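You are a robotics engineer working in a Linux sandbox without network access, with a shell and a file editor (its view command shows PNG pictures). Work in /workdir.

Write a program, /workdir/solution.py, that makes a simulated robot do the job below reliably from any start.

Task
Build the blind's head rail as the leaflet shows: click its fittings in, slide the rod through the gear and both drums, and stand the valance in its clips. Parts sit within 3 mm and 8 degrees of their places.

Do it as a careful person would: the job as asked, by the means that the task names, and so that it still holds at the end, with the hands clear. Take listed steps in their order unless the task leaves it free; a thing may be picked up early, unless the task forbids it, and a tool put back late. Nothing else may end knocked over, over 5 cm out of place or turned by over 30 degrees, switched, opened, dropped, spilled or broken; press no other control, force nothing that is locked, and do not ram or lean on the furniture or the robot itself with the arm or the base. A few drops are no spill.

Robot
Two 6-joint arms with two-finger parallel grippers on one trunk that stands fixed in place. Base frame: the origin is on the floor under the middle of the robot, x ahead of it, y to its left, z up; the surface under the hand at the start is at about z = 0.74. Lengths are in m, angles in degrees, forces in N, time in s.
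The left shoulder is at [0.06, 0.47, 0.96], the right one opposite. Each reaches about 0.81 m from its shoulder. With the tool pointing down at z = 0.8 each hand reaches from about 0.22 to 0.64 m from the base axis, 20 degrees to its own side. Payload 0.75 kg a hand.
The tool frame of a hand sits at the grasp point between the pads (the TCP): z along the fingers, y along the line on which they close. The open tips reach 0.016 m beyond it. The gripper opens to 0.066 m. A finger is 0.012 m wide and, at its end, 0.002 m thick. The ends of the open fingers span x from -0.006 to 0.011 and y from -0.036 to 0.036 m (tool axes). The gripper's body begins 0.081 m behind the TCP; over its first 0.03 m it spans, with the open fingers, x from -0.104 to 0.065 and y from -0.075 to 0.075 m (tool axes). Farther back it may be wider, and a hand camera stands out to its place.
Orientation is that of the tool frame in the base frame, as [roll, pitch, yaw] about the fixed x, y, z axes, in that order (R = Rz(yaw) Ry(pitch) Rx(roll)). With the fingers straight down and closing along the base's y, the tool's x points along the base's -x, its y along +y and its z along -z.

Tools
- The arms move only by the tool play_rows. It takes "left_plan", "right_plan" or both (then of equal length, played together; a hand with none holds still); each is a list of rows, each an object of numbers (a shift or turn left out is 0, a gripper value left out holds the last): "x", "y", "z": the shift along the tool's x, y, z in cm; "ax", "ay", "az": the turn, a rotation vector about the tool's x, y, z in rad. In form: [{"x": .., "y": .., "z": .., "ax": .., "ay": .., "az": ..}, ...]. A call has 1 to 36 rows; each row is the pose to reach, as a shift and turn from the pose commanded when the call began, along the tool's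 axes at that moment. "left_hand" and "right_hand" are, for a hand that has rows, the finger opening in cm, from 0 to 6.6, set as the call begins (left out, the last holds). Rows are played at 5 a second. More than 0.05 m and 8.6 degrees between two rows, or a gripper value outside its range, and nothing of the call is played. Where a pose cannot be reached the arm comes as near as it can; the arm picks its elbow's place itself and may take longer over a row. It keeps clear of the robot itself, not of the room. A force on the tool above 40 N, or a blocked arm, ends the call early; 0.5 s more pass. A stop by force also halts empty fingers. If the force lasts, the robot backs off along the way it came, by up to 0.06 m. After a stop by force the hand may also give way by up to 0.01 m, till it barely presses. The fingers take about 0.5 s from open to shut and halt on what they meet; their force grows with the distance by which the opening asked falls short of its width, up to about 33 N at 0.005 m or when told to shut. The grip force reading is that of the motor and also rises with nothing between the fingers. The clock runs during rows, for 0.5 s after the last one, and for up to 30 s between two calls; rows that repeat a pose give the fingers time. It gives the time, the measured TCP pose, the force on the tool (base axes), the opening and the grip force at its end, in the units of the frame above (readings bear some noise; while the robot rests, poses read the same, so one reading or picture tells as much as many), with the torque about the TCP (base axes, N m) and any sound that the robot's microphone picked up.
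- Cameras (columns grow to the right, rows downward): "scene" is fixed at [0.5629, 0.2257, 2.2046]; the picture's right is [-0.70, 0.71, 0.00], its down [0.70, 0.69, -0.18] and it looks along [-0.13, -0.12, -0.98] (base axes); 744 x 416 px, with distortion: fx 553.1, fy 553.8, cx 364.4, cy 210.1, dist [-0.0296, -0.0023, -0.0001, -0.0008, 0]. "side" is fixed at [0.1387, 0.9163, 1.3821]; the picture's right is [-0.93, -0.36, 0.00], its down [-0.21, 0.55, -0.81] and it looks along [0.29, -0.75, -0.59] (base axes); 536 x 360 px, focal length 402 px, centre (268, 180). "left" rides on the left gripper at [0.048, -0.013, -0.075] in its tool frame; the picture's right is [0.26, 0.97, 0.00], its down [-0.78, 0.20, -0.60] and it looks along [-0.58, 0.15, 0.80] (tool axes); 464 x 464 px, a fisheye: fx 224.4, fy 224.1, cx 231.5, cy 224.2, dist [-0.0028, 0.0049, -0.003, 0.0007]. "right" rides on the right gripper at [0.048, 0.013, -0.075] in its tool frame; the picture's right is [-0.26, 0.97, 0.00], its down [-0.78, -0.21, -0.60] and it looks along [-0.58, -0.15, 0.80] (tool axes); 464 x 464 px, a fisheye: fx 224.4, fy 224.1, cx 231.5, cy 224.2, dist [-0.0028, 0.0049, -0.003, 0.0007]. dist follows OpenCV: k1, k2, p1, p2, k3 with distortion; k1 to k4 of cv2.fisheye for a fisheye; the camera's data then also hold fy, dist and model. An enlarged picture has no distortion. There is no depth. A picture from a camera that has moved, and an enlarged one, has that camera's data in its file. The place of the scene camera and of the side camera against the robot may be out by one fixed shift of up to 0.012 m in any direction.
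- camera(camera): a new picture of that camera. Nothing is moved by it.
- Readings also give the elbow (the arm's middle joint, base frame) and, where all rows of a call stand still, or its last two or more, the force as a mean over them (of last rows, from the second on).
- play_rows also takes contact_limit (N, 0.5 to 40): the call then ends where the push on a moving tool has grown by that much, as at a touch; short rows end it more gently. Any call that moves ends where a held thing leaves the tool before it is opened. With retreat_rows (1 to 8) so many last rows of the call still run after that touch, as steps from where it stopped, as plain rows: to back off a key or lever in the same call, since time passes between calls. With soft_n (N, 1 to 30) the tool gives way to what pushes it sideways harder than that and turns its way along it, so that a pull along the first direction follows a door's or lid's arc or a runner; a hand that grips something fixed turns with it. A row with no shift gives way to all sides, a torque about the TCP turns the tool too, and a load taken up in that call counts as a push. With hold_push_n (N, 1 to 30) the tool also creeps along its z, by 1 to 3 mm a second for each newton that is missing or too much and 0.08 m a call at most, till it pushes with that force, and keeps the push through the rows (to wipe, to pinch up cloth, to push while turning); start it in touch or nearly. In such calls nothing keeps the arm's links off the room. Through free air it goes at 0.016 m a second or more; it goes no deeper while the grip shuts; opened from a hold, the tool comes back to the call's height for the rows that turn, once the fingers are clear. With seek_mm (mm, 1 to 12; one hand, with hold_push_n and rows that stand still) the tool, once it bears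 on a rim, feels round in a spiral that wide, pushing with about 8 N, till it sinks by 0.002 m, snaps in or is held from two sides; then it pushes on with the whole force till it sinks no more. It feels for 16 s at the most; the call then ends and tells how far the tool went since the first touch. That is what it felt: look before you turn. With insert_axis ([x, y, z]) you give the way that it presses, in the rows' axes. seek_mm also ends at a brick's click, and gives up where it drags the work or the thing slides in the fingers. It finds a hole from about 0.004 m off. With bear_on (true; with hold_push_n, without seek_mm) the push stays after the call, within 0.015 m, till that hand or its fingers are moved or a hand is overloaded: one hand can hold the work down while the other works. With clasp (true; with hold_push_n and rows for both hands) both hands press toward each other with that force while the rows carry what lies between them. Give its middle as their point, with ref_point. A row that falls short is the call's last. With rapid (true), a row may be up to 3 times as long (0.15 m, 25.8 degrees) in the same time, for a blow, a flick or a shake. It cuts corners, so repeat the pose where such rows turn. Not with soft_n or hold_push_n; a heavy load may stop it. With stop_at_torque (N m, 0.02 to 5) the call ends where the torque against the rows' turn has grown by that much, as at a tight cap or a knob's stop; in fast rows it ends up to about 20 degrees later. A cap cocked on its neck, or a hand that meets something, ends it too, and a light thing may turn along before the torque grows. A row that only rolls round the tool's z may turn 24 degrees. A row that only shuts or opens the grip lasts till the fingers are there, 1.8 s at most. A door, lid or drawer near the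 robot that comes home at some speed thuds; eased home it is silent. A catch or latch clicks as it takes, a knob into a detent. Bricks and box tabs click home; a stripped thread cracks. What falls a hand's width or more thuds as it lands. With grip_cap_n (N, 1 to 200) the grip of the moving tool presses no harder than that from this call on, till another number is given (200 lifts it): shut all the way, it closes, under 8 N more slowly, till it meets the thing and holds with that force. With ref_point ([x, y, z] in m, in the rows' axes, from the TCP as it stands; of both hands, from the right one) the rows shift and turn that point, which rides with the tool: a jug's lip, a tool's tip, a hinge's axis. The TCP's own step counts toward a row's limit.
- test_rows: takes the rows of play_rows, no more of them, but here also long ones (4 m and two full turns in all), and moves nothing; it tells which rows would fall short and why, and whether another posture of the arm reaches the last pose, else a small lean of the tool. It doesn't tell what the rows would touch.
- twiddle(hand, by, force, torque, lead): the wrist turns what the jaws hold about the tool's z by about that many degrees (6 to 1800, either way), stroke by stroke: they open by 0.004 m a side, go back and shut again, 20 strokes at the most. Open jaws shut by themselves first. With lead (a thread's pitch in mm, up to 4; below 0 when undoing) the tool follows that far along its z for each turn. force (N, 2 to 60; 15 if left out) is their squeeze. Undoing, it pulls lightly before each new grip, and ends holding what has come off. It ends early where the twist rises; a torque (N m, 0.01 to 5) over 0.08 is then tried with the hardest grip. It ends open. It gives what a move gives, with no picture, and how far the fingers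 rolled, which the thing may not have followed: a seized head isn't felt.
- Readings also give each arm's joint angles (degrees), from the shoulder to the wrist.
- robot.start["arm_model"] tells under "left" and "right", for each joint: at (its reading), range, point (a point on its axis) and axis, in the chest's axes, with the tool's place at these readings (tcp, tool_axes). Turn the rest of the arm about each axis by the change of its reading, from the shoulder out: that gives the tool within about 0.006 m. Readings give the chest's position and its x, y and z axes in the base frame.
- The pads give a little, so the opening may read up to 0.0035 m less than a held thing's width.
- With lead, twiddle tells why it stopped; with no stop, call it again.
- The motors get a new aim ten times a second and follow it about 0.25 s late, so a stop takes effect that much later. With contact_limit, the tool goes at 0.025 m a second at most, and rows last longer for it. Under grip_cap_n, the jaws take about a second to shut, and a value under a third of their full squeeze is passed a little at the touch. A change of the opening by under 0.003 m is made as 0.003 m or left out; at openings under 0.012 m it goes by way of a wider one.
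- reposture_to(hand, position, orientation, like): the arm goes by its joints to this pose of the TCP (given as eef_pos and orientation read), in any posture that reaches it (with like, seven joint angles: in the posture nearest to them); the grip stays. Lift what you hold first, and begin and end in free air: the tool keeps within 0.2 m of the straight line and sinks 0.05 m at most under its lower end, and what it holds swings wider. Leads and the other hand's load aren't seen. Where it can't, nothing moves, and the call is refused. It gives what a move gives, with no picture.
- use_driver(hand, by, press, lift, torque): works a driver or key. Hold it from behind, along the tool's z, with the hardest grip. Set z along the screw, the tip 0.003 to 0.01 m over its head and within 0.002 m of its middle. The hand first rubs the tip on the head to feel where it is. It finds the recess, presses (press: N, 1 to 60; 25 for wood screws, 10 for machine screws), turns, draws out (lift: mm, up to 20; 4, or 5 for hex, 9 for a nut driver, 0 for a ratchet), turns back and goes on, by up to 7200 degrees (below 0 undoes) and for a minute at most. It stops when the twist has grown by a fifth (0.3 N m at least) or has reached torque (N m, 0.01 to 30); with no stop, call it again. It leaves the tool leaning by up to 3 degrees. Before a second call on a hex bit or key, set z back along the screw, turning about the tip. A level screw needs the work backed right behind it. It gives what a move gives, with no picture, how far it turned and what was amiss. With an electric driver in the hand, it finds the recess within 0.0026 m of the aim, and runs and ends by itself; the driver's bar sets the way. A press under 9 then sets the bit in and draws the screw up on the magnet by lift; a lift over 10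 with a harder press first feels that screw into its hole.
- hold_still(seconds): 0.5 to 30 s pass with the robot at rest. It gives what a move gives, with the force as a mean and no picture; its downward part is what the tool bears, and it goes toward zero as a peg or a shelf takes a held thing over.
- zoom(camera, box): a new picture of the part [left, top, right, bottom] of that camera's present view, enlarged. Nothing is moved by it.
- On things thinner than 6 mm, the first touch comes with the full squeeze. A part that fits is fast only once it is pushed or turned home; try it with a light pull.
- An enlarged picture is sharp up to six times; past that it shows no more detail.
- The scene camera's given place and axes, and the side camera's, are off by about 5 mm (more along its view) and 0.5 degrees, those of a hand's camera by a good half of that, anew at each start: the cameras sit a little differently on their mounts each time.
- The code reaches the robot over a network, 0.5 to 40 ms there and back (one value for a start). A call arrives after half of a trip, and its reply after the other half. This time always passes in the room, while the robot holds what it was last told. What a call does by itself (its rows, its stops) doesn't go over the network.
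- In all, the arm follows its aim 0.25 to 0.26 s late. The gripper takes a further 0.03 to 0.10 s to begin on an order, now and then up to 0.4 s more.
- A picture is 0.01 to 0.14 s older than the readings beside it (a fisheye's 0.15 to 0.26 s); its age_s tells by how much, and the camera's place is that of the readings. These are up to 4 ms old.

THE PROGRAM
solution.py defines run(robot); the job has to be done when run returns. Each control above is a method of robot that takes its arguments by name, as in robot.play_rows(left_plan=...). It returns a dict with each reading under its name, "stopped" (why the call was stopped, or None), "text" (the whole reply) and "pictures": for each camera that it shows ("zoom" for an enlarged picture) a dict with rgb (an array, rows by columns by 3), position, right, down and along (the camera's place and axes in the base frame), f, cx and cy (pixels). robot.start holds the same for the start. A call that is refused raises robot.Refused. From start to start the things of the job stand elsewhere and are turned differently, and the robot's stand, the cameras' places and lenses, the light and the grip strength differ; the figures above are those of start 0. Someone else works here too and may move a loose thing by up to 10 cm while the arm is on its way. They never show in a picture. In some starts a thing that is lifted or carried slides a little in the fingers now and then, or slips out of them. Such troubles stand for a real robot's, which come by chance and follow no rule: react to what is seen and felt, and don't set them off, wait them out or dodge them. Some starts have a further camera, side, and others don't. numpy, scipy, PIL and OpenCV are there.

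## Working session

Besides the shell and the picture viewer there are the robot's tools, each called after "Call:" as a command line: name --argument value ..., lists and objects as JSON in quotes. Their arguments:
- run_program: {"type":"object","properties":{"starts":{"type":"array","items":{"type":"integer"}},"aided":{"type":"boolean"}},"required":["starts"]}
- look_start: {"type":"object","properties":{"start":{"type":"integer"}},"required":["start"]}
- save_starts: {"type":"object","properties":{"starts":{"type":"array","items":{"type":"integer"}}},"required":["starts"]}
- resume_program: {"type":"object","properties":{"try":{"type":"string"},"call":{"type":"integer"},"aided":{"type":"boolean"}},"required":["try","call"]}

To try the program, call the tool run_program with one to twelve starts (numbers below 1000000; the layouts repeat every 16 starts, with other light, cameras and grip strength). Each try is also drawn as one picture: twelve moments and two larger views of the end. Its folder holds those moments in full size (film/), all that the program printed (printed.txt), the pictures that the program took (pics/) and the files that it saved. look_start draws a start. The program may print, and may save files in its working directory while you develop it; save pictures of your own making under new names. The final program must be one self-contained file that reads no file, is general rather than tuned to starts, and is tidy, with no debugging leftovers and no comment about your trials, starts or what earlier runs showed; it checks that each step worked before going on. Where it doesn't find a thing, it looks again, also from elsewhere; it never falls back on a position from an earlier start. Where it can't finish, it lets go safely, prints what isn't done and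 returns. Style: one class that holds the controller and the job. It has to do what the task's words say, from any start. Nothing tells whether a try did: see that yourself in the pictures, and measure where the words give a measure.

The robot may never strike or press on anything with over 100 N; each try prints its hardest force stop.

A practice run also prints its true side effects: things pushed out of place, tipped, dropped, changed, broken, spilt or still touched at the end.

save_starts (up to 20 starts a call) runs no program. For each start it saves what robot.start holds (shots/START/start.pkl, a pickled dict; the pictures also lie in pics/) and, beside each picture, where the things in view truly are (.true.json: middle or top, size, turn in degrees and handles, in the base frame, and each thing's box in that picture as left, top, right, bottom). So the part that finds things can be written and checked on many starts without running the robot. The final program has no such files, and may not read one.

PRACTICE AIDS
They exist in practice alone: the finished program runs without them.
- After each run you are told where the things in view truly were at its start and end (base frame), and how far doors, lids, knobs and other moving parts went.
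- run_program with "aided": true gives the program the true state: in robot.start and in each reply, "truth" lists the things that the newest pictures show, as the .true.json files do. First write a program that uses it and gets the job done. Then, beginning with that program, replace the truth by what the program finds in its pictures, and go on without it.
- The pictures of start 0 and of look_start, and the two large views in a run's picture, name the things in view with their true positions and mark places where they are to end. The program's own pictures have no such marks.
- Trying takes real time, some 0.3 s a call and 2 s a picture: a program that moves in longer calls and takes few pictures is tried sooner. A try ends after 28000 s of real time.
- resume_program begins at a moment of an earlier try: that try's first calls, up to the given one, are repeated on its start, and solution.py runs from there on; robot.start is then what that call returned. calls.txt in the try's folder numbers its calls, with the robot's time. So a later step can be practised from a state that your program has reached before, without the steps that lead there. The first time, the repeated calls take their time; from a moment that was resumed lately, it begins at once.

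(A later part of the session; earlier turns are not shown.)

Call:
run_program --starts '[96,97,98,99,100,101,102,103,104,105,106,107]'

```text
start 96: the program ran to its end; ended at 1575 s after 725 calls; force stops 0; side effects: none; picture: runs/036_start96/film.png
truly, at the start (base frame, m): head rail middle [0.52, 0.11, 0.761], turned -90.0 degrees; ladder drum middle [0.374, -0.014, 0.753], turned 167.0 degrees; ladder drum middle [0.318, 0.22, 0.753], turned -87.0 degrees; tilt rod middle [0.59, 0.122, 0.759], turned -87.0 degrees; valance middle [0.633, 0.124, 0.772], turned -87.0 degrees; tilt gear middle [0.423, 0.43, 0.753], turned -68.0 degrees; cord lock middle [0.546, -0.302, 0.756], turned -121.0 degrees; drum cradle middle [0.508, 0.48, 0.757], turned 2.0 degrees; drum cover middle [0.388, -0.107, 0.75], turned -49.0 degrees; end plate middle [0.493, -0.199, 0.745], turned 130.0 degrees; drum cradle middle [0.412, 0.539, 0.757], turned -33.0 degrees; drum cover middle [0.406, -0.225, 0.75], turned 82.0 degrees; end plate middle [0.307, -0.063, 0.745], turned 61.0 degrees; valance clip middle [0.43, 0.279, 0.751], turned 1.0 degrees; valance clip middle [0.448, 0.006, 0.748], turned -170.0 degrees; valance clip middle [0.315, 0.088, 0.748], turned -75.0 degrees
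truly, at the end (base frame, m): head rail middle [0.506, 0.075, 0.761], turned -90.0 degrees; ladder drum middle [0.507, -0.026, 0.764], turned -90.0 degrees; ladder drum middle [0.507, 0.174, 0.764], turned 90.0 degrees; tilt rod middle [0.507, 0.099, 0.763], turned -90.0 degrees; valance middle [0.471, 0.073, 0.772], turned -90.0 degrees; tilt gear middle [0.507, 0.247, 0.76], turned -90.0 degrees; cord lock middle [0.506, -0.093, 0.759], turned -91.0 degrees; drum cradle middle [0.507, 0.175, 0.761], turned 90.0 degrees; drum cover middle [0.506, -0.025, 0.782], turned 90.0 degrees; end plate middle [0.507, 0.287, 0.762], turned -90.0 degrees; drum cradle middle [0.506, -0.025, 0.761], turned 90.0 degrees; drum cover middle [0.507, 0.175, 0.782], turned -90.0 degrees; end plate middle [0.506, -0.138, 0.762], turned 90.0 degrees; valance clip middle [0.474, -0.063, 0.763], turned -89.0 degrees; valance clip middle [0.474, 0.075, 0.763], turned -89.0 degrees; valance clip middle [0.474, 0.213, 0.763], turned -90.0 degrees
While fitting the right end plate: it does not click this way up.

start 97: the program ran to its end; ended at 1206 s after 587 calls; force stops 0; side effects: none; picture: runs/036_start97/film.png
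truly, at the start (base frame, m): head rail middle [0.432, 0.08, 0.761], turned -90.0 degrees; ladder drum middle [0.267, 0.499, 0.753], turned 69.0 degrees; ladder drum middle [0.345, -0.011, 0.753], turned 161.0 degrees; tilt rod middle [0.493, 0.119, 0.759], turned -90.0 degrees; valance middle [0.536, 0.119, 0.772], turned -90.0 degrees; tilt gear middle [0.341, 0.539, 0.753], turned 69.0 degrees; cord lock middle [0.265, -0.087, 0.756], turned -141.0 degrees; drum cradle middle [0.539, 0.409, 0.757], turned -53.0 degrees; drum cover middle [0.368, -0.186, 0.75], turned -90.0 degrees; end plate middle [0.277, -0.297, 0.745], turned 101.0 degrees; drum cradle middle [0.222, 0.652, 0.757], turned 105.0 degrees; drum cover middle [0.433, -0.207, 0.75], turned 106.0 degrees; end plate middle [0.583, -0.188, 0.745], turned 9.0 degrees; valance clip middle [0.21, 0.101, 0.748], turned -105.0 degrees; valance clip middle [0.568, -0.074, 0.748], turned 16.0 degrees; valance clip middle [0.243, 0.36, 0.748], turned 126.0 degrees
truly, at the end (base frame, m): head rail middle [0.43, 0.078, 0.761], turned -90.0 degrees; ladder drum middle [0.431, -0.023, 0.764], turned 90.0 degrees; ladder drum middle [0.429, 0.177, 0.764], turned 90.0 degrees; tilt rod middle [0.43, 0.102, 0.763], turned -90.0 degrees; valance middle [0.395, 0.077, 0.772], turned -90.0 degrees; tilt gear middle [0.429, 0.25, 0.76], turned 90.0 degrees; cord lock middle [0.431, -0.09, 0.759], turned 90.0 degrees; drum cradle middle [0.43, 0.178, 0.761], turned 90.0 degrees; drum cover middle [0.429, 0.178, 0.782], turned 90.0 degrees; end plate middle [0.429, 0.29, 0.762], turned -90.0 degrees; drum cradle middle [0.43, -0.022, 0.761], turned -90.0 degrees; drum cover middle [0.43, -0.022, 0.782], turned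 -90.0 degrees; end plate middle [0.431, -0.135, 0.762], turned -89.0 degrees; valance clip middle [0.398, 0.078, 0.763], turned -89.0 degrees; valance clip middle [0.398, -0.06, 0.763], turned -89.0 degrees; valance clip middle [0.397, 0.216, 0.763], turned -90.0 degrees

start 98: the program ran to its end; ended at 2163 s after 1218 calls; force stops 0; side effects: none; picture: runs/036_start98/film.png
truly, at the start (base frame, m): head rail middle [0.518, 0.245, 0.761], turned -90.0 degrees; ladder drum middle [0.308, 0.348, 0.753], turned 124.0 degrees; ladder drum middle [0.301, 0.587, 0.753], turned 116.0 degrees; tilt rod middle [0.595, 0.229, 0.759], turned -89.0 degrees; valance middle [0.638, 0.23, 0.772], turned -89.0 degrees; tilt gear middle [0.659, 0.51, 0.753], turned 76.0 degrees; cord lock middle [0.466, -0.087, 0.756], turned -53.0 degrees; drum cradle middle [0.441, 0.692, 0.757], turned 148.0 degrees; drum cover middle [0.322, -0.144, 0.75], turned 132.0 degrees; end plate middle [0.642, -0.085, 0.745], turned 7.0 degrees; drum cradle middle [0.352, 0.687, 0.757], turned -159.0 degrees; drum cover middle [0.328, 0.029, 0.75], turned 22.0 degrees; end plate middle [0.358, 0.128, 0.745], turned 96.0 degrees; valance clip middle [0.329, 0.221, 0.748], turned 20.0 degrees; valance clip middle [0.423, 0.566, 0.748], turned -25.0 degrees; valance clip middle [0.448, 0.326, 0.751], turned -21.0 degrees
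truly, at the end (base frame, m): head rail middle [0.517, 0.22, 0.761], turned -91.0 degrees; ladder drum middle [0.519, 0.319, 0.764], turned -91.0 degrees; ladder drum middle [0.516, 0.119, 0.764], turned -91.0 degrees; tilt rod middle [0.518, 0.244, 0.763], turned -91.0 degrees; valance middle [0.637, 0.23, 0.772], turned -89.0 degrees; tilt gear middle [0.52, 0.392, 0.76], turned 89.0 degrees; cord lock middle [0.514, 0.052, 0.759], turned 89.0 degrees; drum cradle middle [0.516, 0.12, 0.761], turned -91.0 degrees; drum cover middle [0.516, 0.12, 0.782], turned 88.0 degrees; end plate middle [0.514, 0.008, 0.762], turned -91.0 degrees; drum cradle middle [0.519, 0.32, 0.761], turned 89.0 degrees; drum cover middle [0.519, 0.32, 0.782], turned 89.0 degrees; end plate middle [0.52, 0.433, 0.762], turned 89.0 degrees; valance clip middle [0.485, 0.221, 0.763], turned -91.0 degrees; valance clip middle [0.487, 0.359, 0.763], turned -91.0 degrees; valance clip middle [0.35, 0.04, 0.748], turned -176.0 degrees
While fitting the right end plate: it does not click this way up.
While fitting the right valance clip: the valance clip is not where it was.
While fitting the right valance clip: no way was found to bring the right valance clip to its place.
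While fitting the right valance clip: no way was found to bring the right valance clip to its place.
While fitting the right valance clip: no way was found to bring the right valance clip to its place.
While fitting the right valance clip: no way was found to bring the right valance clip to its place.
While fitting the right valance clip: no way was found to bring the right valance clip to its place.
While fitting the right valance clip: no way was found to bring the right valance clip to its place.
While fitting the right valance clip: no way was found to bring the right valance clip to its place.
While fitting the right valance clip: no way was found to bring the right valance clip to its place.
While fitting the right valance clip: no way was found to bring the right valance clip to its place.
While fitting the right valance clip: no way was found to bring the right valance clip to its place.
While fitting the right valance clip: no way was found to bring the right valance clip to its place.

start 99: the program ran to its end; ended at 1431 s after 663 calls; force stops 0; side effects: none; picture: runs/036_start99/film.png
truly, at the start (base frame, m): head rail middle [0.42, 0.06, 0.761], turned -90.0 degrees; ladder drum middle [0.214, 0.336, 0.753], turned 1.0 degrees; ladder drum middle [0.228, 0.199, 0.753], turned -100.0 degrees; tilt rod middle [0.478, 0.06, 0.759], turned -90.0 degrees; valance middle [0.521, 0.061, 0.772], turned -90.0 degrees; tilt gear middle [0.523, 0.439, 0.753], turned -3.0 degrees; cord lock middle [0.328, -0.071, 0.756], turned -21.0 degrees; drum cradle middle [0.404, 0.565, 0.757], turned 120.0 degrees; drum cover middle [0.407, -0.23, 0.75], turned -102.0 degrees; end plate middle [0.583, -0.17, 0.745], turned 156.0 degrees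; drum cradle middle [0.282, 0.356, 0.757], turned -151.0 degrees; drum cover middle [0.208, -0.12, 0.75], turned 170.0 degrees; end plate middle [0.263, -0.229, 0.745], turned -150.0 degrees; valance clip middle [0.245, 0.057, 0.753], turned -163.0 degrees; valance clip middle [0.33, -0.148, 0.748], turned 40.0 degrees; valance clip middle [0.348, 0.158, 0.748], turned -57.0 degrees
truly, at the end (base frame, m): head rail middle [0.426, 0.06, 0.761], turned -90.0 degrees; ladder drum middle [0.425, 0.159, 0.764], turned -90.0 degrees; ladder drum middle [0.426, -0.041, 0.764], turned 90.0 degrees; tilt rod middle [0.425, 0.084, 0.763], turned -90.0 degrees; valance middle [0.39, 0.059, 0.772], turned -90.0 degrees; tilt gear middle [0.425, 0.232, 0.76], turned -90.0 degrees; cord lock middle [0.427, -0.108, 0.759], turned 90.0 degrees; drum cradle middle [0.425, 0.16, 0.761], turned -90.0 degrees; drum cover middle [0.425, 0.16, 0.782], turned 91.0 degrees; end plate middle [0.427, -0.152, 0.762], turned -90.0 degrees; drum cradle middle [0.426, -0.04, 0.761], turned 90.0 degrees; drum cover middle [0.426, -0.04, 0.782], turned 91.0 degrees; end plate middle [0.425, 0.273, 0.762], turned 90.0 degrees; valance clip middle [0.394, -0.078, 0.763], turned -87.0 degrees; valance clip middle [0.393, 0.198, 0.763], turned -89.0 degrees; valance clip middle [0.393, 0.06, 0.763], turned -89.0 degrees

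start 100: the program ran to its end; ended at 1517 s after 760 calls; force stops 0; side effects: none; picture: runs/036_start100/film.png
truly, at the start (base frame, m): head rail middle [0.52, 0.16, 0.761], turned -90.0 degrees; ladder drum middle [0.445, 0.114, 0.753], turned 165.0 degrees; ladder drum middle [0.354, 0.373, 0.759], turned -63.0 degrees; tilt rod middle [0.589, 0.171, 0.759], turned -89.0 degrees; valance middle [0.632, 0.172, 0.772], turned -89.0 degrees; tilt gear middle [0.358, 0.513, 0.753], turned -139.0 degrees; cord lock middle [0.587, -0.107, 0.756], turned 169.0 degrees; drum cradle middle [0.462, 0.497, 0.757], turned -29.0 degrees; drum cover middle [0.426, -0.022, 0.75], turned -113.0 degrees; end plate middle [0.422, -0.102, 0.745], turned -8.0 degrees; drum cradle middle [0.454, 0.231, 0.757], turned 176.0 degrees; drum cover middle [0.387, -0.175, 0.75], turned 53.0 degrees; end plate middle [0.511, -0.221, 0.745], turned -6.0 degrees; valance clip middle [0.338, 0.319, 0.751], turned -177.0 degrees; valance clip middle [0.292, 0.372, 0.748], turned 26.0 degrees; valance clip middle [0.312, 0.146, 0.748], turned 39.0 degrees
truly, at the end (base frame, m): head rail middle [0.527, 0.181, 0.761], turned -91.0 degrees; ladder drum middle [0.53, 0.279, 0.764], turned 89.0 degrees; ladder drum middle [0.525, 0.079, 0.764], turned 89.0 degrees; tilt rod middle [0.528, 0.205, 0.763], turned -91.0 degrees; valance middle [0.492, 0.181, 0.772], turned -91.0 degrees; tilt gear middle [0.531, 0.353, 0.76], turned -91.0 degrees; cord lock middle [0.523, 0.013, 0.759], turned -91.0 degrees; drum cradle middle [0.53, 0.281, 0.761], turned 89.0 degrees; drum cover middle [0.53, 0.281, 0.782], turned 89.0 degrees; end plate middle [0.532, 0.393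, 0.762], turned -92.0 degrees; drum cradle middle [0.525, 0.081, 0.761], turned 89.0 degrees; drum cover middle [0.525, 0.081, 0.782], turned -92.0 degrees; end plate middle [0.522, -0.032, 0.762], turned 90.0 degrees; valance clip middle [0.492, 0.043, 0.763], turned -91.0 degrees; valance clip middle [0.498, 0.319, 0.763], turned -91.0 degrees; valance clip middle [0.495, 0.181, 0.763], turned -92.0 degrees
While fitting the right end plate: it does not click this way up.
While fitting the right valance clip: the fingers missed the valance clip.

start 101: the program ran to its end; ended at 1289 s after 625 calls; force stops 0; side effects: none; picture: runs/036_start101/film.png
truly, at the start (base frame, m): head rail middle [0.415, 0.265, 0.761], turned -91.0 degrees; ladder drum middle [0.347, 0.5, 0.753], turned 70.0 degrees; ladder drum middle [0.217, 0.359, 0.753], turned -172.0 degrees; tilt rod middle [0.486, 0.158, 0.759], turned -88.0 degrees; valance middle [0.529, 0.16, 0.772], turned -88.0 degrees; tilt gear middle [0.281, 0.54, 0.753], turned -101.0 degrees; cord lock middle [0.284, -0.239, 0.756], turned -11.0 degrees; drum cradle middle [0.27, 0.658, 0.757], turned -64.0 degrees; drum cover middle [0.211, 0.227, 0.75], turned 73.0 degrees; end plate middle [0.407, -0.254, 0.745], turned 144.0 degrees; drum cradle middle [0.43, 0.593, 0.757], turned -81.0 degrees; drum cover middle [0.31, -0.142, 0.75], turned 33.0 degrees; end plate middle [0.507, -0.182, 0.745], turned 145.0 degrees; valance clip middle [0.288, 0.412, 0.754], turned 140.0 degrees; valance clip middle [0.456, -0.079, 0.748], turned 69.0 degrees; valance clip middle [0.26, -0.023, 0.748], turned 126.0 degrees
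truly, at the end (base frame, m): head rail middle [0.412, 0.261, 0.761], turned -90.0 degrees; ladder drum middle [0.413, 0.36, 0.764], turned 90.0 degrees; ladder drum middle [0.411, 0.16, 0.764], turned -90.0 degrees; tilt rod middle [0.412, 0.285, 0.763], turned -91.0 degrees; valance middle [0.377, 0.261, 0.772], turned -90.0 degrees; tilt gear middle [0.414, 0.433, 0.76], turned 89.0 degrees; cord lock middle [0.411, 0.093, 0.759], turned -90.0 degrees; drum cradle middle [0.412, 0.161, 0.761], turned -90.0 degrees; drum cover middle [0.413, 0.361, 0.782], turned 90.0 degrees; end plate middle [0.414, 0.474, 0.762], turned -91.0 degrees; drum cradle middle [0.413, 0.361, 0.761], turned -90.0 degrees; drum cover middle [0.412, 0.161, 0.782], turned 90.0 degrees; end plate middle [0.411, 0.049, 0.762], turned 89.0 degrees; valance clip middle [0.38, 0.261, 0.763], turned -90.0 degrees; valance clip middle [0.379, 0.123, 0.763], turned -90.0 degrees; valance clip middle [0.381, 0.399, 0.763], turned -90.0 degrees
While fitting the left ladder drum: the ladder drum is not where it was.

start 102: the program ran to its end; ended at 1671 s after 809 calls; force stops 0; side effects: none; picture: runs/036_start102/film.png
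truly, at the start (base frame, m): head rail middle [0.52, 0.06, 0.761], turned -90.0 degrees; ladder drum middle [0.531, 0.522, 0.753], turned -159.0 degrees; ladder drum middle [0.45, 0.097, 0.753], turned -98.0 degrees; tilt rod middle [0.591, 0.134, 0.759], turned -92.0 degrees; valance middle [0.634, 0.132, 0.772], turned -92.0 degrees; tilt gear middle [0.405, 0.328, 0.753], turned -6.0 degrees; cord lock middle [0.537, -0.255, 0.756], turned 113.0 degrees; drum cradle middle [0.519, 0.594, 0.757], turned 94.0 degrees; drum cover middle [0.437, -0.215, 0.75], turned 115.0 degrees; end plate middle [0.444, -0.105, 0.745], turned 166.0 degrees; drum cradle middle [0.536, 0.361, 0.757], turned 179.0 degrees; drum cover middle [0.453, -0.036, 0.75], turned -92.0 degrees; end plate middle [0.334, -0.108, 0.745], turned -19.0 degrees; valance clip middle [0.687, 0.107, 0.748], turned 14.0 degrees; valance clip middle [0.456, 0.21, 0.748], turned 77.0 degrees; valance clip middle [0.318, 0.187, 0.748], turned -155.0 degrees
truly, at the end (base frame, m): head rail middle [0.518, 0.02, 0.761], turned -90.0 degrees; ladder drum middle [0.517, 0.119, 0.764], turned 90.0 degrees; ladder drum middle [0.518, -0.081, 0.764], turned 90.0 degrees; tilt rod middle [0.517, 0.045, 0.763], turned -90.0 degrees; valance middle [0.482, 0.018, 0.772], turned -89.0 degrees; tilt gear middle [0.516, 0.192, 0.76], turned 90.0 degrees; cord lock middle [0.519, -0.148, 0.759], turned 90.0 degrees; drum cradle middle [0.517, 0.12, 0.761], turned -90.0 degrees; drum cover middle [0.518, -0.08, 0.782], turned -90.0 degrees; end plate middle [0.519, -0.193, 0.762], turned 91.0 degrees; drum cradle middle [0.518, -0.08, 0.761], turned -90.0 degrees; drum cover middle [0.517, 0.12, 0.782], turned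 -90.0 degrees; end plate middle [0.516, 0.232, 0.762], turned 90.0 degrees; valance clip middle [0.486, -0.118, 0.763], turned -90.0 degrees; valance clip middle [0.485, 0.019, 0.763], turned -89.0 degrees; valance clip middle [0.484, 0.157, 0.763], turned -90.0 degrees

start 103: the program ran to its end; ended at 1412 s after 703 calls; force stops 0; side effects: none; picture: runs/036_start103/film.png
truly, at the start (base frame, m): head rail middle [0.419, 0.262, 0.761], turned -93.0 degrees; ladder drum middle [0.514, 0.694, 0.753], turned -117.0 degrees; ladder drum middle [0.217, 0.447, 0.753], turned -149.0 degrees; tilt rod middle [0.492, 0.26, 0.759], turned -90.0 degrees; valance middle [0.535, 0.26, 0.772], turned -90.0 degrees; tilt gear middle [0.398, 0.559, 0.753], turned 176.0 degrees; cord lock middle [0.286, 0.123, 0.756], turned 5.0 degrees; drum cradle middle [0.44, 0.662, 0.757], turned -118.0 degrees; drum cover middle [0.614, -0.03, 0.75], turned 56.0 degrees; end plate middle [0.425, -0.077, 0.745], turned -170.0 degrees; drum cradle middle [0.323, 0.593, 0.757], turned 31.0 degrees; drum cover middle [0.337, -0.067, 0.75], turned -100.0 degrees; end plate middle [0.251, -0.099, 0.745], turned 127.0 degrees; valance clip middle [0.258, -0.004, 0.748], turned 124.0 degrees; valance clip middle [0.589, 0.278, 0.748], turned 95.0 degrees; valance clip middle [0.233, 0.138, 0.748], turned -169.0 degrees
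truly, at the end (base frame, m): head rail middle [0.416, 0.261, 0.761], turned -93.0 degrees; ladder drum middle [0.42, 0.359, 0.764], turned -93.0 degrees; ladder drum middle [0.411, 0.159, 0.764], turned -93.0 degrees; tilt rod middle [0.417, 0.285, 0.763], turned -93.0 degrees; valance middle [0.38, 0.262, 0.772], turned -93.0 degrees; tilt gear middle [0.424, 0.433, 0.76], turned 87.0 degrees; cord lock middle [0.408, 0.093, 0.759], turned -92.0 degrees; drum cradle middle [0.42, 0.361, 0.761], turned -93.0 degrees; drum cover middle [0.411, 0.161, 0.782], turned -93.0 degrees; end plate middle [0.406, 0.048, 0.762], turned -93.0 degrees; drum cradle middle [0.411, 0.161, 0.761], turned 88.0 degrees; drum cover middle [0.42, 0.361, 0.782], turned 87.0 degrees; end plate middle [0.426, 0.473, 0.762], turned 87.0 degrees; valance clip middle [0.39, 0.4, 0.763], turned -93.0 degrees; valance clip middle [0.377, 0.124, 0.763], turned -93.0 degrees; valance clip middle [0.384, 0.262, 0.763], turned -93.0 degrees
While fitting the right end plate: it does not click this way up.

start 104: the program ran to its end; ended at 1657 s after 824 calls; force stops 0; side effects: none; picture: runs/036_start104/film.png
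truly, at the start (base frame, m): head rail middle [0.463, 0.103, 0.761], turned -90.0 degrees; ladder drum middle [0.444, 0.382, 0.753], turned -131.0 degrees; ladder drum middle [0.412, 0.485, 0.753], turned 130.0 degrees; tilt rod middle [0.567, 0.121, 0.759], turned -80.0 degrees; valance middle [0.61, 0.129, 0.772], turned -80.0 degrees; tilt gear middle [0.312, 0.611, 0.753], turned -89.0 degrees; cord lock middle [0.49, -0.298, 0.756], turned 83.0 degrees; drum cradle middle [0.525, 0.405, 0.757], turned 169.0 degrees; drum cover middle [0.634, -0.209, 0.75], turned 102.0 degrees; end plate middle [0.392, -0.07, 0.745], turned 6.0 degrees; drum cradle middle [0.331, 0.463, 0.757], turned 17.0 degrees; drum cover middle [0.431, -0.203, 0.75], turned 72.0 degrees; end plate middle [0.276, -0.299, 0.745], turned 165.0 degrees; valance clip middle [0.26, 0.19, 0.748], turned -176.0 degrees; valance clip middle [0.384, 0.188, 0.754], turned 18.0 degrees; valance clip middle [0.269, 0.285, 0.748], turned 123.0 degrees
truly, at the end (base frame, m): head rail middle [0.472, 0.068, 0.761], turned -91.0 degrees; ladder drum middle [0.472, 0.167, 0.764], turned 89.0 degrees; ladder drum middle [0.47, -0.033, 0.764], turned -91.0 degrees; tilt rod middle [0.472, 0.092, 0.763], turned -91.0 degrees; valance middle [0.436, 0.068, 0.772], turned -91.0 degrees; tilt gear middle [0.474, 0.24, 0.76], turned 89.0 degrees; cord lock middle [0.47, -0.1, 0.759], turned 89.0 degrees; drum cradle middle [0.473, 0.168, 0.761], turned -91.0 degrees; drum cover middle [0.471, -0.032, 0.782], turned 90.0 degrees; end plate middle [0.474, 0.28, 0.762], turned -91.0 degrees; drum cradle middle [0.471, -0.032, 0.761], turned 89.0 degrees; drum cover middle [0.473, 0.168, 0.782], turned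 89.0 degrees; end plate middle [0.47, -0.145, 0.762], turned -90.0 degrees; valance clip middle [0.441, 0.206, 0.763], turned -91.0 degrees; valance clip middle [0.438, -0.07, 0.763], turned -90.0 degrees; valance clip middle [0.44, 0.068, 0.763], turned -91.0 degrees
While fitting the right end plate: it does not click this way up.
While fitting the valance: the left arm was stopped: stopped in row 6 (left hand): the held thing left the tool; the commanded pose is now the measured one.

start 105: the program ran to its end; ended at 2354 s after 1167 calls; force stops 0; side effects: none; picture: runs/036_start105/film.png
truly, at the start (base frame, m): head rail middle [0.42, 0.11, 0.761], turned -90.0 degrees; ladder drum middle [0.217, 0.189, 0.753], turned -3.0 degrees; ladder drum middle [0.347, 0.081, 0.753], turned 128.0 degrees; tilt rod middle [0.497, 0.158, 0.759], turned -89.0 degrees; valance middle [0.54, 0.158, 0.772], turned -89.0 degrees; tilt gear middle [0.276, 0.386, 0.753], turned 0.0 degrees; cord lock middle [0.302, -0.23, 0.756], turned -47.0 degrees; drum cradle middle [0.389, 0.41, 0.757], turned 128.0 degrees; drum cover middle [0.31, -0.02, 0.75], turned 84.0 degrees; end plate middle [0.456, -0.314, 0.745], turned 157.0 degrees; drum cradle middle [0.572, 0.424, 0.757], turned -93.0 degrees; drum cover middle [0.438, -0.202, 0.75], turned -175.0 degrees; end plate middle [0.499, -0.135, 0.745], turned 8.0 degrees; valance clip middle [0.316, 0.28, 0.752], turned -15.0 degrees; valance clip middle [0.217, -0.025, 0.748], turned 172.0 degrees; valance clip middle [0.333, -0.113, 0.748], turned -150.0 degrees
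truly, at the end (base frame, m): head rail middle [0.432, 0.106, 0.761], turned -90.0 degrees; ladder drum middle [0.431, 0.005, 0.764], turned 90.0 degrees; ladder drum middle [0.432, 0.205, 0.764], turned 90.0 degrees; tilt rod middle [0.432, 0.13, 0.763], turned -90.0 degrees; valance middle [0.396, 0.107, 0.772], turned -90.0 degrees; tilt gear middle [0.432, 0.278, 0.76], turned 90.0 degrees; cord lock middle [0.431, -0.062, 0.759], turned 89.0 degrees; drum cradle middle [0.431, 0.006, 0.761], turned -90.0 degrees; drum cover middle [0.432, 0.206, 0.782], turned 90.0 degrees; end plate middle [0.431, -0.107, 0.762], turned -90.0 degrees; drum cradle middle [0.432, 0.206, 0.761], turned 89.0 degrees; drum cover middle [0.431, 0.006, 0.782], turned -91.0 degrees; end plate middle [0.432, 0.318, 0.762], turned -90.0 degrees; valance clip middle [0.399, 0.106, 0.763], turned -90.0 degrees; valance clip middle [0.399, -0.032, 0.763], turned -90.0 degrees; valance clip middle [0.4, 0.244, 0.763], turned -90.0 degrees
While fitting the left end plate: the end plate does not go in.
While fitting the left end plate: it does not click this way up.
While fitting the left end plate: the end plate does not go in.
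While fitting the left end plate: it does not click this way up.
While fitting the left valance clip: the valance clip is not where it was.
While fitting the left valance clip: the fingers missed the valance clip.

start 106: the program ran to its end; ended at 2923 s after 1405 calls; force stops 0; side effects: none; picture: runs/036_start106/film.png
truly, at the start (base frame, m): head rail middle [0.532, 0.064, 0.761], turned -91.0 degrees; ladder drum middle [0.338, 0.43, 0.753], turned -56.0 degrees; ladder drum middle [0.462, 0.119, 0.753], turned 122.0 degrees; tilt rod middle [0.592, 0.11, 0.759], turned -90.0 degrees; valance middle [0.635, 0.11, 0.772], turned -90.0 degrees; tilt gear middle [0.507, 0.632, 0.753], turned 46.0 degrees; cord lock middle [0.425, -0.017, 0.756], turned -142.0 degrees; drum cradle middle [0.408, 0.377, 0.757], turned -22.0 degrees; drum cover middle [0.427, -0.179, 0.75], turned 18.0 degrees; end plate middle [0.339, -0.235, 0.745], turned -136.0 degrees; drum cradle middle [0.508, 0.415, 0.757], turned 117.0 degrees; drum cover middle [0.648, -0.185, 0.75], turned 170.0 degrees; end plate middle [0.344, -0.112, 0.745], turned 37.0 degrees; valance clip middle [0.687, 0.195, 0.748], turned -71.0 degrees; valance clip middle [0.324, 0.221, 0.748], turned 131.0 degrees; valance clip middle [0.317, 0.177, 0.748], turned -125.0 degrees
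truly, at the end (base frame, m): head rail middle [0.53, 0.027, 0.761], turned -90.0 degrees; ladder drum middle [0.53, -0.074, 0.764], turned 90.0 degrees; ladder drum middle [0.53, 0.126, 0.764], turned -90.0 degrees; tilt rod middle [0.53, 0.051, 0.763], turned -90.0 degrees; valance middle [0.369, 0.702, 0.743], turned 179.0 degrees; tilt gear middle [0.529, 0.199, 0.76], turned 91.0 degrees; cord lock middle [0.531, -0.141, 0.759], turned 90.0 degrees; drum cradle middle [0.53, 0.127, 0.761], turned 91.0 degrees; drum cover middle [0.53, 0.127, 0.782], turned 91.0 degrees; end plate middle [0.532, -0.185, 0.762], turned 90.0 degrees; drum cradle middle [0.531, -0.073, 0.761], turned -90.0 degrees; drum cover middle [0.531, -0.073, 0.782], turned -90.0 degrees; end plate middle [0.529, 0.24, 0.762], turned 90.0 degrees; valance clip middle [0.499, -0.111, 0.763], turned -90.0 degrees; valance clip middle [0.497, 0.165, 0.763], turned -90.0 degrees; valance clip middle [0.498, 0.027, 0.763], turned -88.0 degrees
While fitting the left end plate: it does not click this way up.
While fitting the left end plate: it does not click this way up.
While fitting the valance: the left arm was stopped: stopped in row 29 (left hand): the arm was blocked; the commanded pose is now the measured one.
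While fitting the valance: the left arm was stopped: stopped in row 7 (left hand): the held thing left the tool; the commanded pose is now the measured one.
While fitting the valance: the left arm was stopped: out of reach.
While fitting the valance: the fingers missed the valance.
While fitting the valance: the fingers missed the valance.
While fitting the valance: the fingers missed the valance.
While fitting the valance: the fingers missed the valance.
While fitting the valance: the fingers missed the valance.
While fitting the valance: the fingers missed the valance.
While fitting the valance: the fingers missed the valance.
While fitting the valance: the fingers missed the valance.
While fitting the valance: the fingers missed the valance.

start 107: the program ran to its end; ended at 2547 s after 1323 calls; force stops 0; side effects: none; picture: runs/036_start107/film.png
truly, at the start (base frame, m): head rail middle [0.52, 0.06, 0.761], turned -90.0 degrees; ladder drum middle [0.44, 0.339, 0.753], turned 110.0 degrees; ladder drum middle [0.446, 0.086, 0.753], turned 101.0 degrees; tilt rod middle [0.593, 0.115, 0.759], turned -90.0 degrees; valance middle [0.636, 0.115, 0.772], turned -90.0 degrees; tilt gear middle [0.496, 0.436, 0.753], turned -78.0 degrees; cord lock middle [0.464, -0.285, 0.756], turned 4.0 degrees; drum cradle middle [0.376, 0.33, 0.757], turned 99.0 degrees; drum cover middle [0.321, -0.085, 0.75], turned 2.0 degrees; end plate middle [0.304, 0.097, 0.745], turned 103.0 degrees; drum cradle middle [0.405, 0.557, 0.757], turned -79.0 degrees; drum cover middle [0.416, -0.109, 0.75], turned 84.0 degrees; end plate middle [0.389, -0.261, 0.745], turned -139.0 degrees; valance clip middle [0.389, -0.162, 0.748], turned -96.0 degrees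; valance clip middle [0.451, 0.255, 0.748], turned 149.0 degrees; valance clip middle [0.309, 0.03, 0.748], turned -144.0 degrees
truly, at the end (base frame, m): head rail middle [0.523, 0.044, 0.761], turned -84.0 degrees; ladder drum middle [0.513, 0.142, 0.764], turned 96.0 degrees; ladder drum middle [0.533, -0.056, 0.764], turned 96.0 degrees; tilt rod middle [0.52, 0.068, 0.763], turned -84.0 degrees; valance middle [0.487, 0.041, 0.772], turned -84.0 degrees; tilt gear middle [0.505, 0.215, 0.76], turned -84.0 degrees; cord lock middle [0.541, -0.123, 0.759], turned 95.0 degrees; drum cradle middle [0.534, -0.055, 0.761], turned -84.0 degrees; drum cover middle [0.513, 0.144, 0.782], turned 97.0 degrees; end plate middle [0.501, 0.256, 0.762], turned -84.0 degrees; drum cradle middle [0.513, 0.144, 0.761], turned 96.0 degrees; drum cover middle [0.534, -0.055, 0.782], turned 95.0 degrees; end plate middle [0.546, -0.167, 0.762], turned -83.0 degrees; valance clip middle [0.476, 0.178, 0.763], turned -83.0 degrees; valance clip middle [0.506, -0.096, 0.763], turned -83.0 degrees; valance clip middle [0.491, 0.041, 0.763], turned -83.0 degrees
While fitting the right drum cradle: the fingers missed the drum cover.
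While fitting the right drum cradle: the drum cradle does not go in.
While fitting the right drum cradle: the drum cradle does not go in.
While fitting the left end plate: it does not click this way up.
While fitting the left end plate: the end plate does not go in.
While fitting the left end plate: the end plate does not go in.
While fitting the left end plate: it does not click this way up.
```

```bash
cd /workdir && ls runs | tail -15 && cat runs/036_start98/log.txt | tail -120
```

```text
035_start76
035_start92
035_start95
036_start100
036_start101
036_start102
036_start103
036_start104
036_start105
036_start106
036_start107
036_start96
036_start97
036_start98
036_start99
1819.4 c980   look180 rail51[0.1 0.1 0.2] rest61[0.1 0.  0.2] cove59
1819.4 c982   -> False
1819.4 c982 INSPECT clip [300.  50. 740.]
1822.6 c984   look181 rail52[-1.   1.3  0.6] rest49[-1.   1.4  0.5] boar39
1822.6 c986   -> False
1822.6 c986 INSPECT clip [460.  50. 740.]
1825.4 c988   look182 rail60[ 0.8  0.5 -1.1] rest72[ 0.9  0.5 -1. ] vala69
1825.4 c990   NOTE clip [346.7  39.5 747.9] -> [349.4  39.1 747.9] up [ 0.  -1.   0.3] m3.3
1825.4 c991   look183 clip61[ 0.   0.1 -0.2] rail65[ 0.1 -0.  -0.1] lock40 plat47
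1825.4 c991   -> True
1825.4 c991 MAKE ROOM clip
1825.4 c991 TROUBLE no way was found to bring the right valance clip to its place
1835.2 c993 SURVEY
1845.0 c1006   lost []
1845.0 c1006 INSPECT clip [349.2  39.3 740. ]
1860.8 c1009   look184 rail51[-0.2 -0.4  0.3] rest62[-0.2 -0.5  0.3] cove60
1860.8 c1011   -> False
1860.8 c1011 SURVEY
1871.8 c1024   NOTE clip [349.2  39.3 747.9] -> [346.7  39.5 747.9] up [-0.  -1.   0.3] m3.3
1871.8 c1024   lost []
1871.8 c1024 INSPECT clip [346.7  39.5 747.9]
1886.4 c1027   look185 rail54[-0.5 -0.7  0.3] rest61[-0.5 -0.7  0.3] cove60
1886.4 c1029   -> False
1886.4 c1029 INSPECT clip [300.  50. 740.]
1889.7 c1031   look186 rail51[-1.2  0.9  0.2] rest49[-1.2  0.9  0.1] boar38
1889.7 c1033   -> False
1889.7 c1033 INSPECT clip [460.  50. 740.]
1892.5 c1035   look187 rail60[ 1.   0.5 -0.9] rest73[ 1.   0.5 -0.8] vala68
1892.5 c1037   NOTE clip [346.7  39.5 747.9] -> [349.5  39.5 747.9] up [ 0.  -1.   0.3] m3.4
1892.5 c1038   look188 clip58[-0.1  0.  -0.2] rail67[ 0.1  0.1 -0.2] lock42 plat49
1892.5 c1038   -> True
1892.5 c1038 MAKE ROOM clip
1892.5 c1038 TROUBLE no way was found to bring the right valance clip to its place
1903.2 c1040 SURVEY
1912.8 c1053   lost []
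1912.8 c1053 INSPECT clip [349.3  39.5 740. ]
1929.2 c1056   look189 rail50[-0.  -0.5  0.2] rest62[-0.  -0.6  0.2] cove61
1929.2 c1058   -> False
1929.2 c1058 SURVEY
1940.6 c1071   NOTE clip [349.3  39.5 747.9] -> [346.7  39.5 747.9] up [-0.  -1.   0.3] m3.3
1940.6 c1071   lost []
1940.6 c1071 INSPECT clip [346.7  39.5 747.9]
1955.3 c1074   look190 rail54[-0.4  0.  -0. ] rest62[-0.5  0.  -0. ] cove62
1955.3 c1076   -> False
1955.3 c1076 INSPECT clip [300.  50. 740.]
1958.6 c1078   look191 rail52[-0.3  0.8  1. ] rest49[-0.3  0.8  0.9] boar42
1958.6 c1080   -> False
1958.6 c1080 INSPECT clip [460.  50. 740.]
1961.4 c1082   look192 rail59[ 0.6  0.4 -1. ] rest72[ 0.6  0.5 -1. ] vala71
1961.4 c1084   NOTE clip [346.7  39.5 747.9] -> [349.5  39.5 747.9] up [ 0.  -1.   0.3] m3.2
1961.4 c1085   look193 clip59[-0.1  0.1 -0.2] rail66[ 0.1  0.1 -0.2] lock41 plat48
1961.4 c1085   -> True
1961.4 c1085 MAKE ROOM clip
1961.4 c1085 TROUBLE no way was found to bring the right valance clip to its place
1972.0 c1087 SURVEY
1981.7 c1100   lost []
1981.7 c1100 INSPECT clip [349.3  39.6 740. ]
1998.2 c1103   look194 rail53[ 0.3 -1.1  0.2] rest63[ 0.3 -1.2  0.2] cove59
1998.2 c1105   -> False
1998.2 c1105 SURVEY
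2009.5 c1118   NOTE clip [349.2  39.6 747.9] -> [346.7  39.5 747.9] up [ 0.  -1.   0.3] m3.3
2009.5 c1118   lost []
2009.5 c1118 INSPECT clip [346.7  39.5 747.9]
2023.8 c1121   look195 rail52[-0.2  0.1  0.4] rest62[-0.3  0.1  0.3] cove61
2023.8 c1123   NOTE clip [346.7  39.5 747.9] -> [348.9  49.6 747.9] up [ 0.  -1.   0.3] m1.9
2023.8 c1124   SHIFT clip  [ 0.8 -5.5 -0.  -0.  -0.   1. ]
2023.8 c1124   look196 clip67[-0.  -0.1  0.2] rail54[-0.5 -0.1 -0. ] rest67 boar33
2023.8 c1124   -> True
2023.8 c1124 MAKE ROOM clip
2023.8 c1124 TROUBLE no way was found to bring the right valance clip to its place
2034.6 c1126 SURVEY
2044.8 c1139   lost []
2044.8 c1139 INSPECT clip [349.5  44.4 740. ]
2061.9 c1142   look197 rail52[-0.5 -0.1 -0.4] rest62[-0.5 -0.1 -0.4] cove60
2061.9 c1144   -> False
2061.9 c1144 SURVEY
2072.9 c1157   NOTE clip [349.5  44.4 747.9] -> [346.7  39.5 747.9] up [-0.  -1.   0.3] m3.3
2072.9 c1157   lost []
2072.9 c1157 INSPECT clip [346.7  39.5 747.9]
2087.4 c1160   look198 rail53[-0.  -0.4 -0.1] rest60[-0.  -0.4 -0.1] cove59
2087.4 c1162   -> False
2087.4 c1162 INSPECT clip [300.  50. 740.]
2090.8 c1164   look199 rail53[-0.5  0.1  1. ] rest54[-0.6  0.   0.9] boar41
2090.8 c1166   -> False
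2090.8 c1166 INSPECT clip [460.  50. 740.]
2093.5 c1168   look200 rail59[ 1.1  0.9 -1.4] rest71[ 1.1  1.1 -1.4] vala70
2093.5 c1170   NOTE clip [346.7  39.5 747.9] -> [349.5  39.7 747.9] up [ 0.  -1.   0.3] m3.3
2093.5 c1171   look201 clip62[ 0.1  0.1 -0.2] rail67[ 0.2  0.2 -0.2] lock41 plat49
2093.5 c1171   -> True
2093.5 c1171 MAKE ROOM clip
2093.5 c1171 TROUBLE no way was found to bring the right valance clip to its place
2104.4 c1173 SURVEY
2114.0 c1186   lost []
2114.0 c1186 INSPECT clip [349.3  39.6 740. ]
2130.7 c1189   look202 rail51[-0.3 -0.3  0. ] rest61[-0.3 -0.3 -0. ] cove62
2130.7 c1191   -> False
2130.7 c1191 SURVEY
2141.9 c1204   NOTE clip [349.3  39.6 747.9] -> [346.7  39.5 747.9] up [-0.  -1.   0.3] m3.3
2141.9 c1204   lost []
2141.9 c1204 INSPECT clip [346.7  39.5 747.9]
2155.8 c1207   look203 rail55[-0.4  0.3  0.3] rest63[-0.4  0.3  0.3] cove62
2155.8 c1209   -> False
2155.8 c1209 INSPECT clip [300.  50. 740.]
2159.0 c1211   look204 rail50[-1.2  0.5  0.2] rest51[-1.2  0.4  0.1] boar39
2159.0 c1213   -> False
2159.0 c1213 INSPECT clip [460.  50. 740.]
2161.8 c1215   look205 rail60[ 1.5  0.3 -0.9] rest72[ 1.5  0.3 -0.8] vala70
2161.8 c1217   NOTE clip [346.7  39.5 747.9] -> [349.4  39.7 747.9] up [ 0.  -1.   0.3] m3.3
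2161.8 c1218   look206 clip60[ 0.  -0.  -0.3] rail67[ 0.1  0.2 -0.2] lock42 plat52
2161.8 c1218   -> True
2161.8 c1218 MAKE ROOM clip
2161.8 c1218 Traceback (most recent call last):
  File "solution.py", line 2348, in run
    for k,step in enumerate(STEPS): j.carry_out(step); j.checkpoint(f's{k}')
                                    ~~~~~~~~~~~^^^^^^
  File "solution.py", line 2203, in carry_out
    raise RuntimeError(f'{step.name} could not be fitted')
RuntimeError: the right valance clip could not be fitted

2161.8 c1218 real 5084.5366377830505 cpu 314.625522905
```

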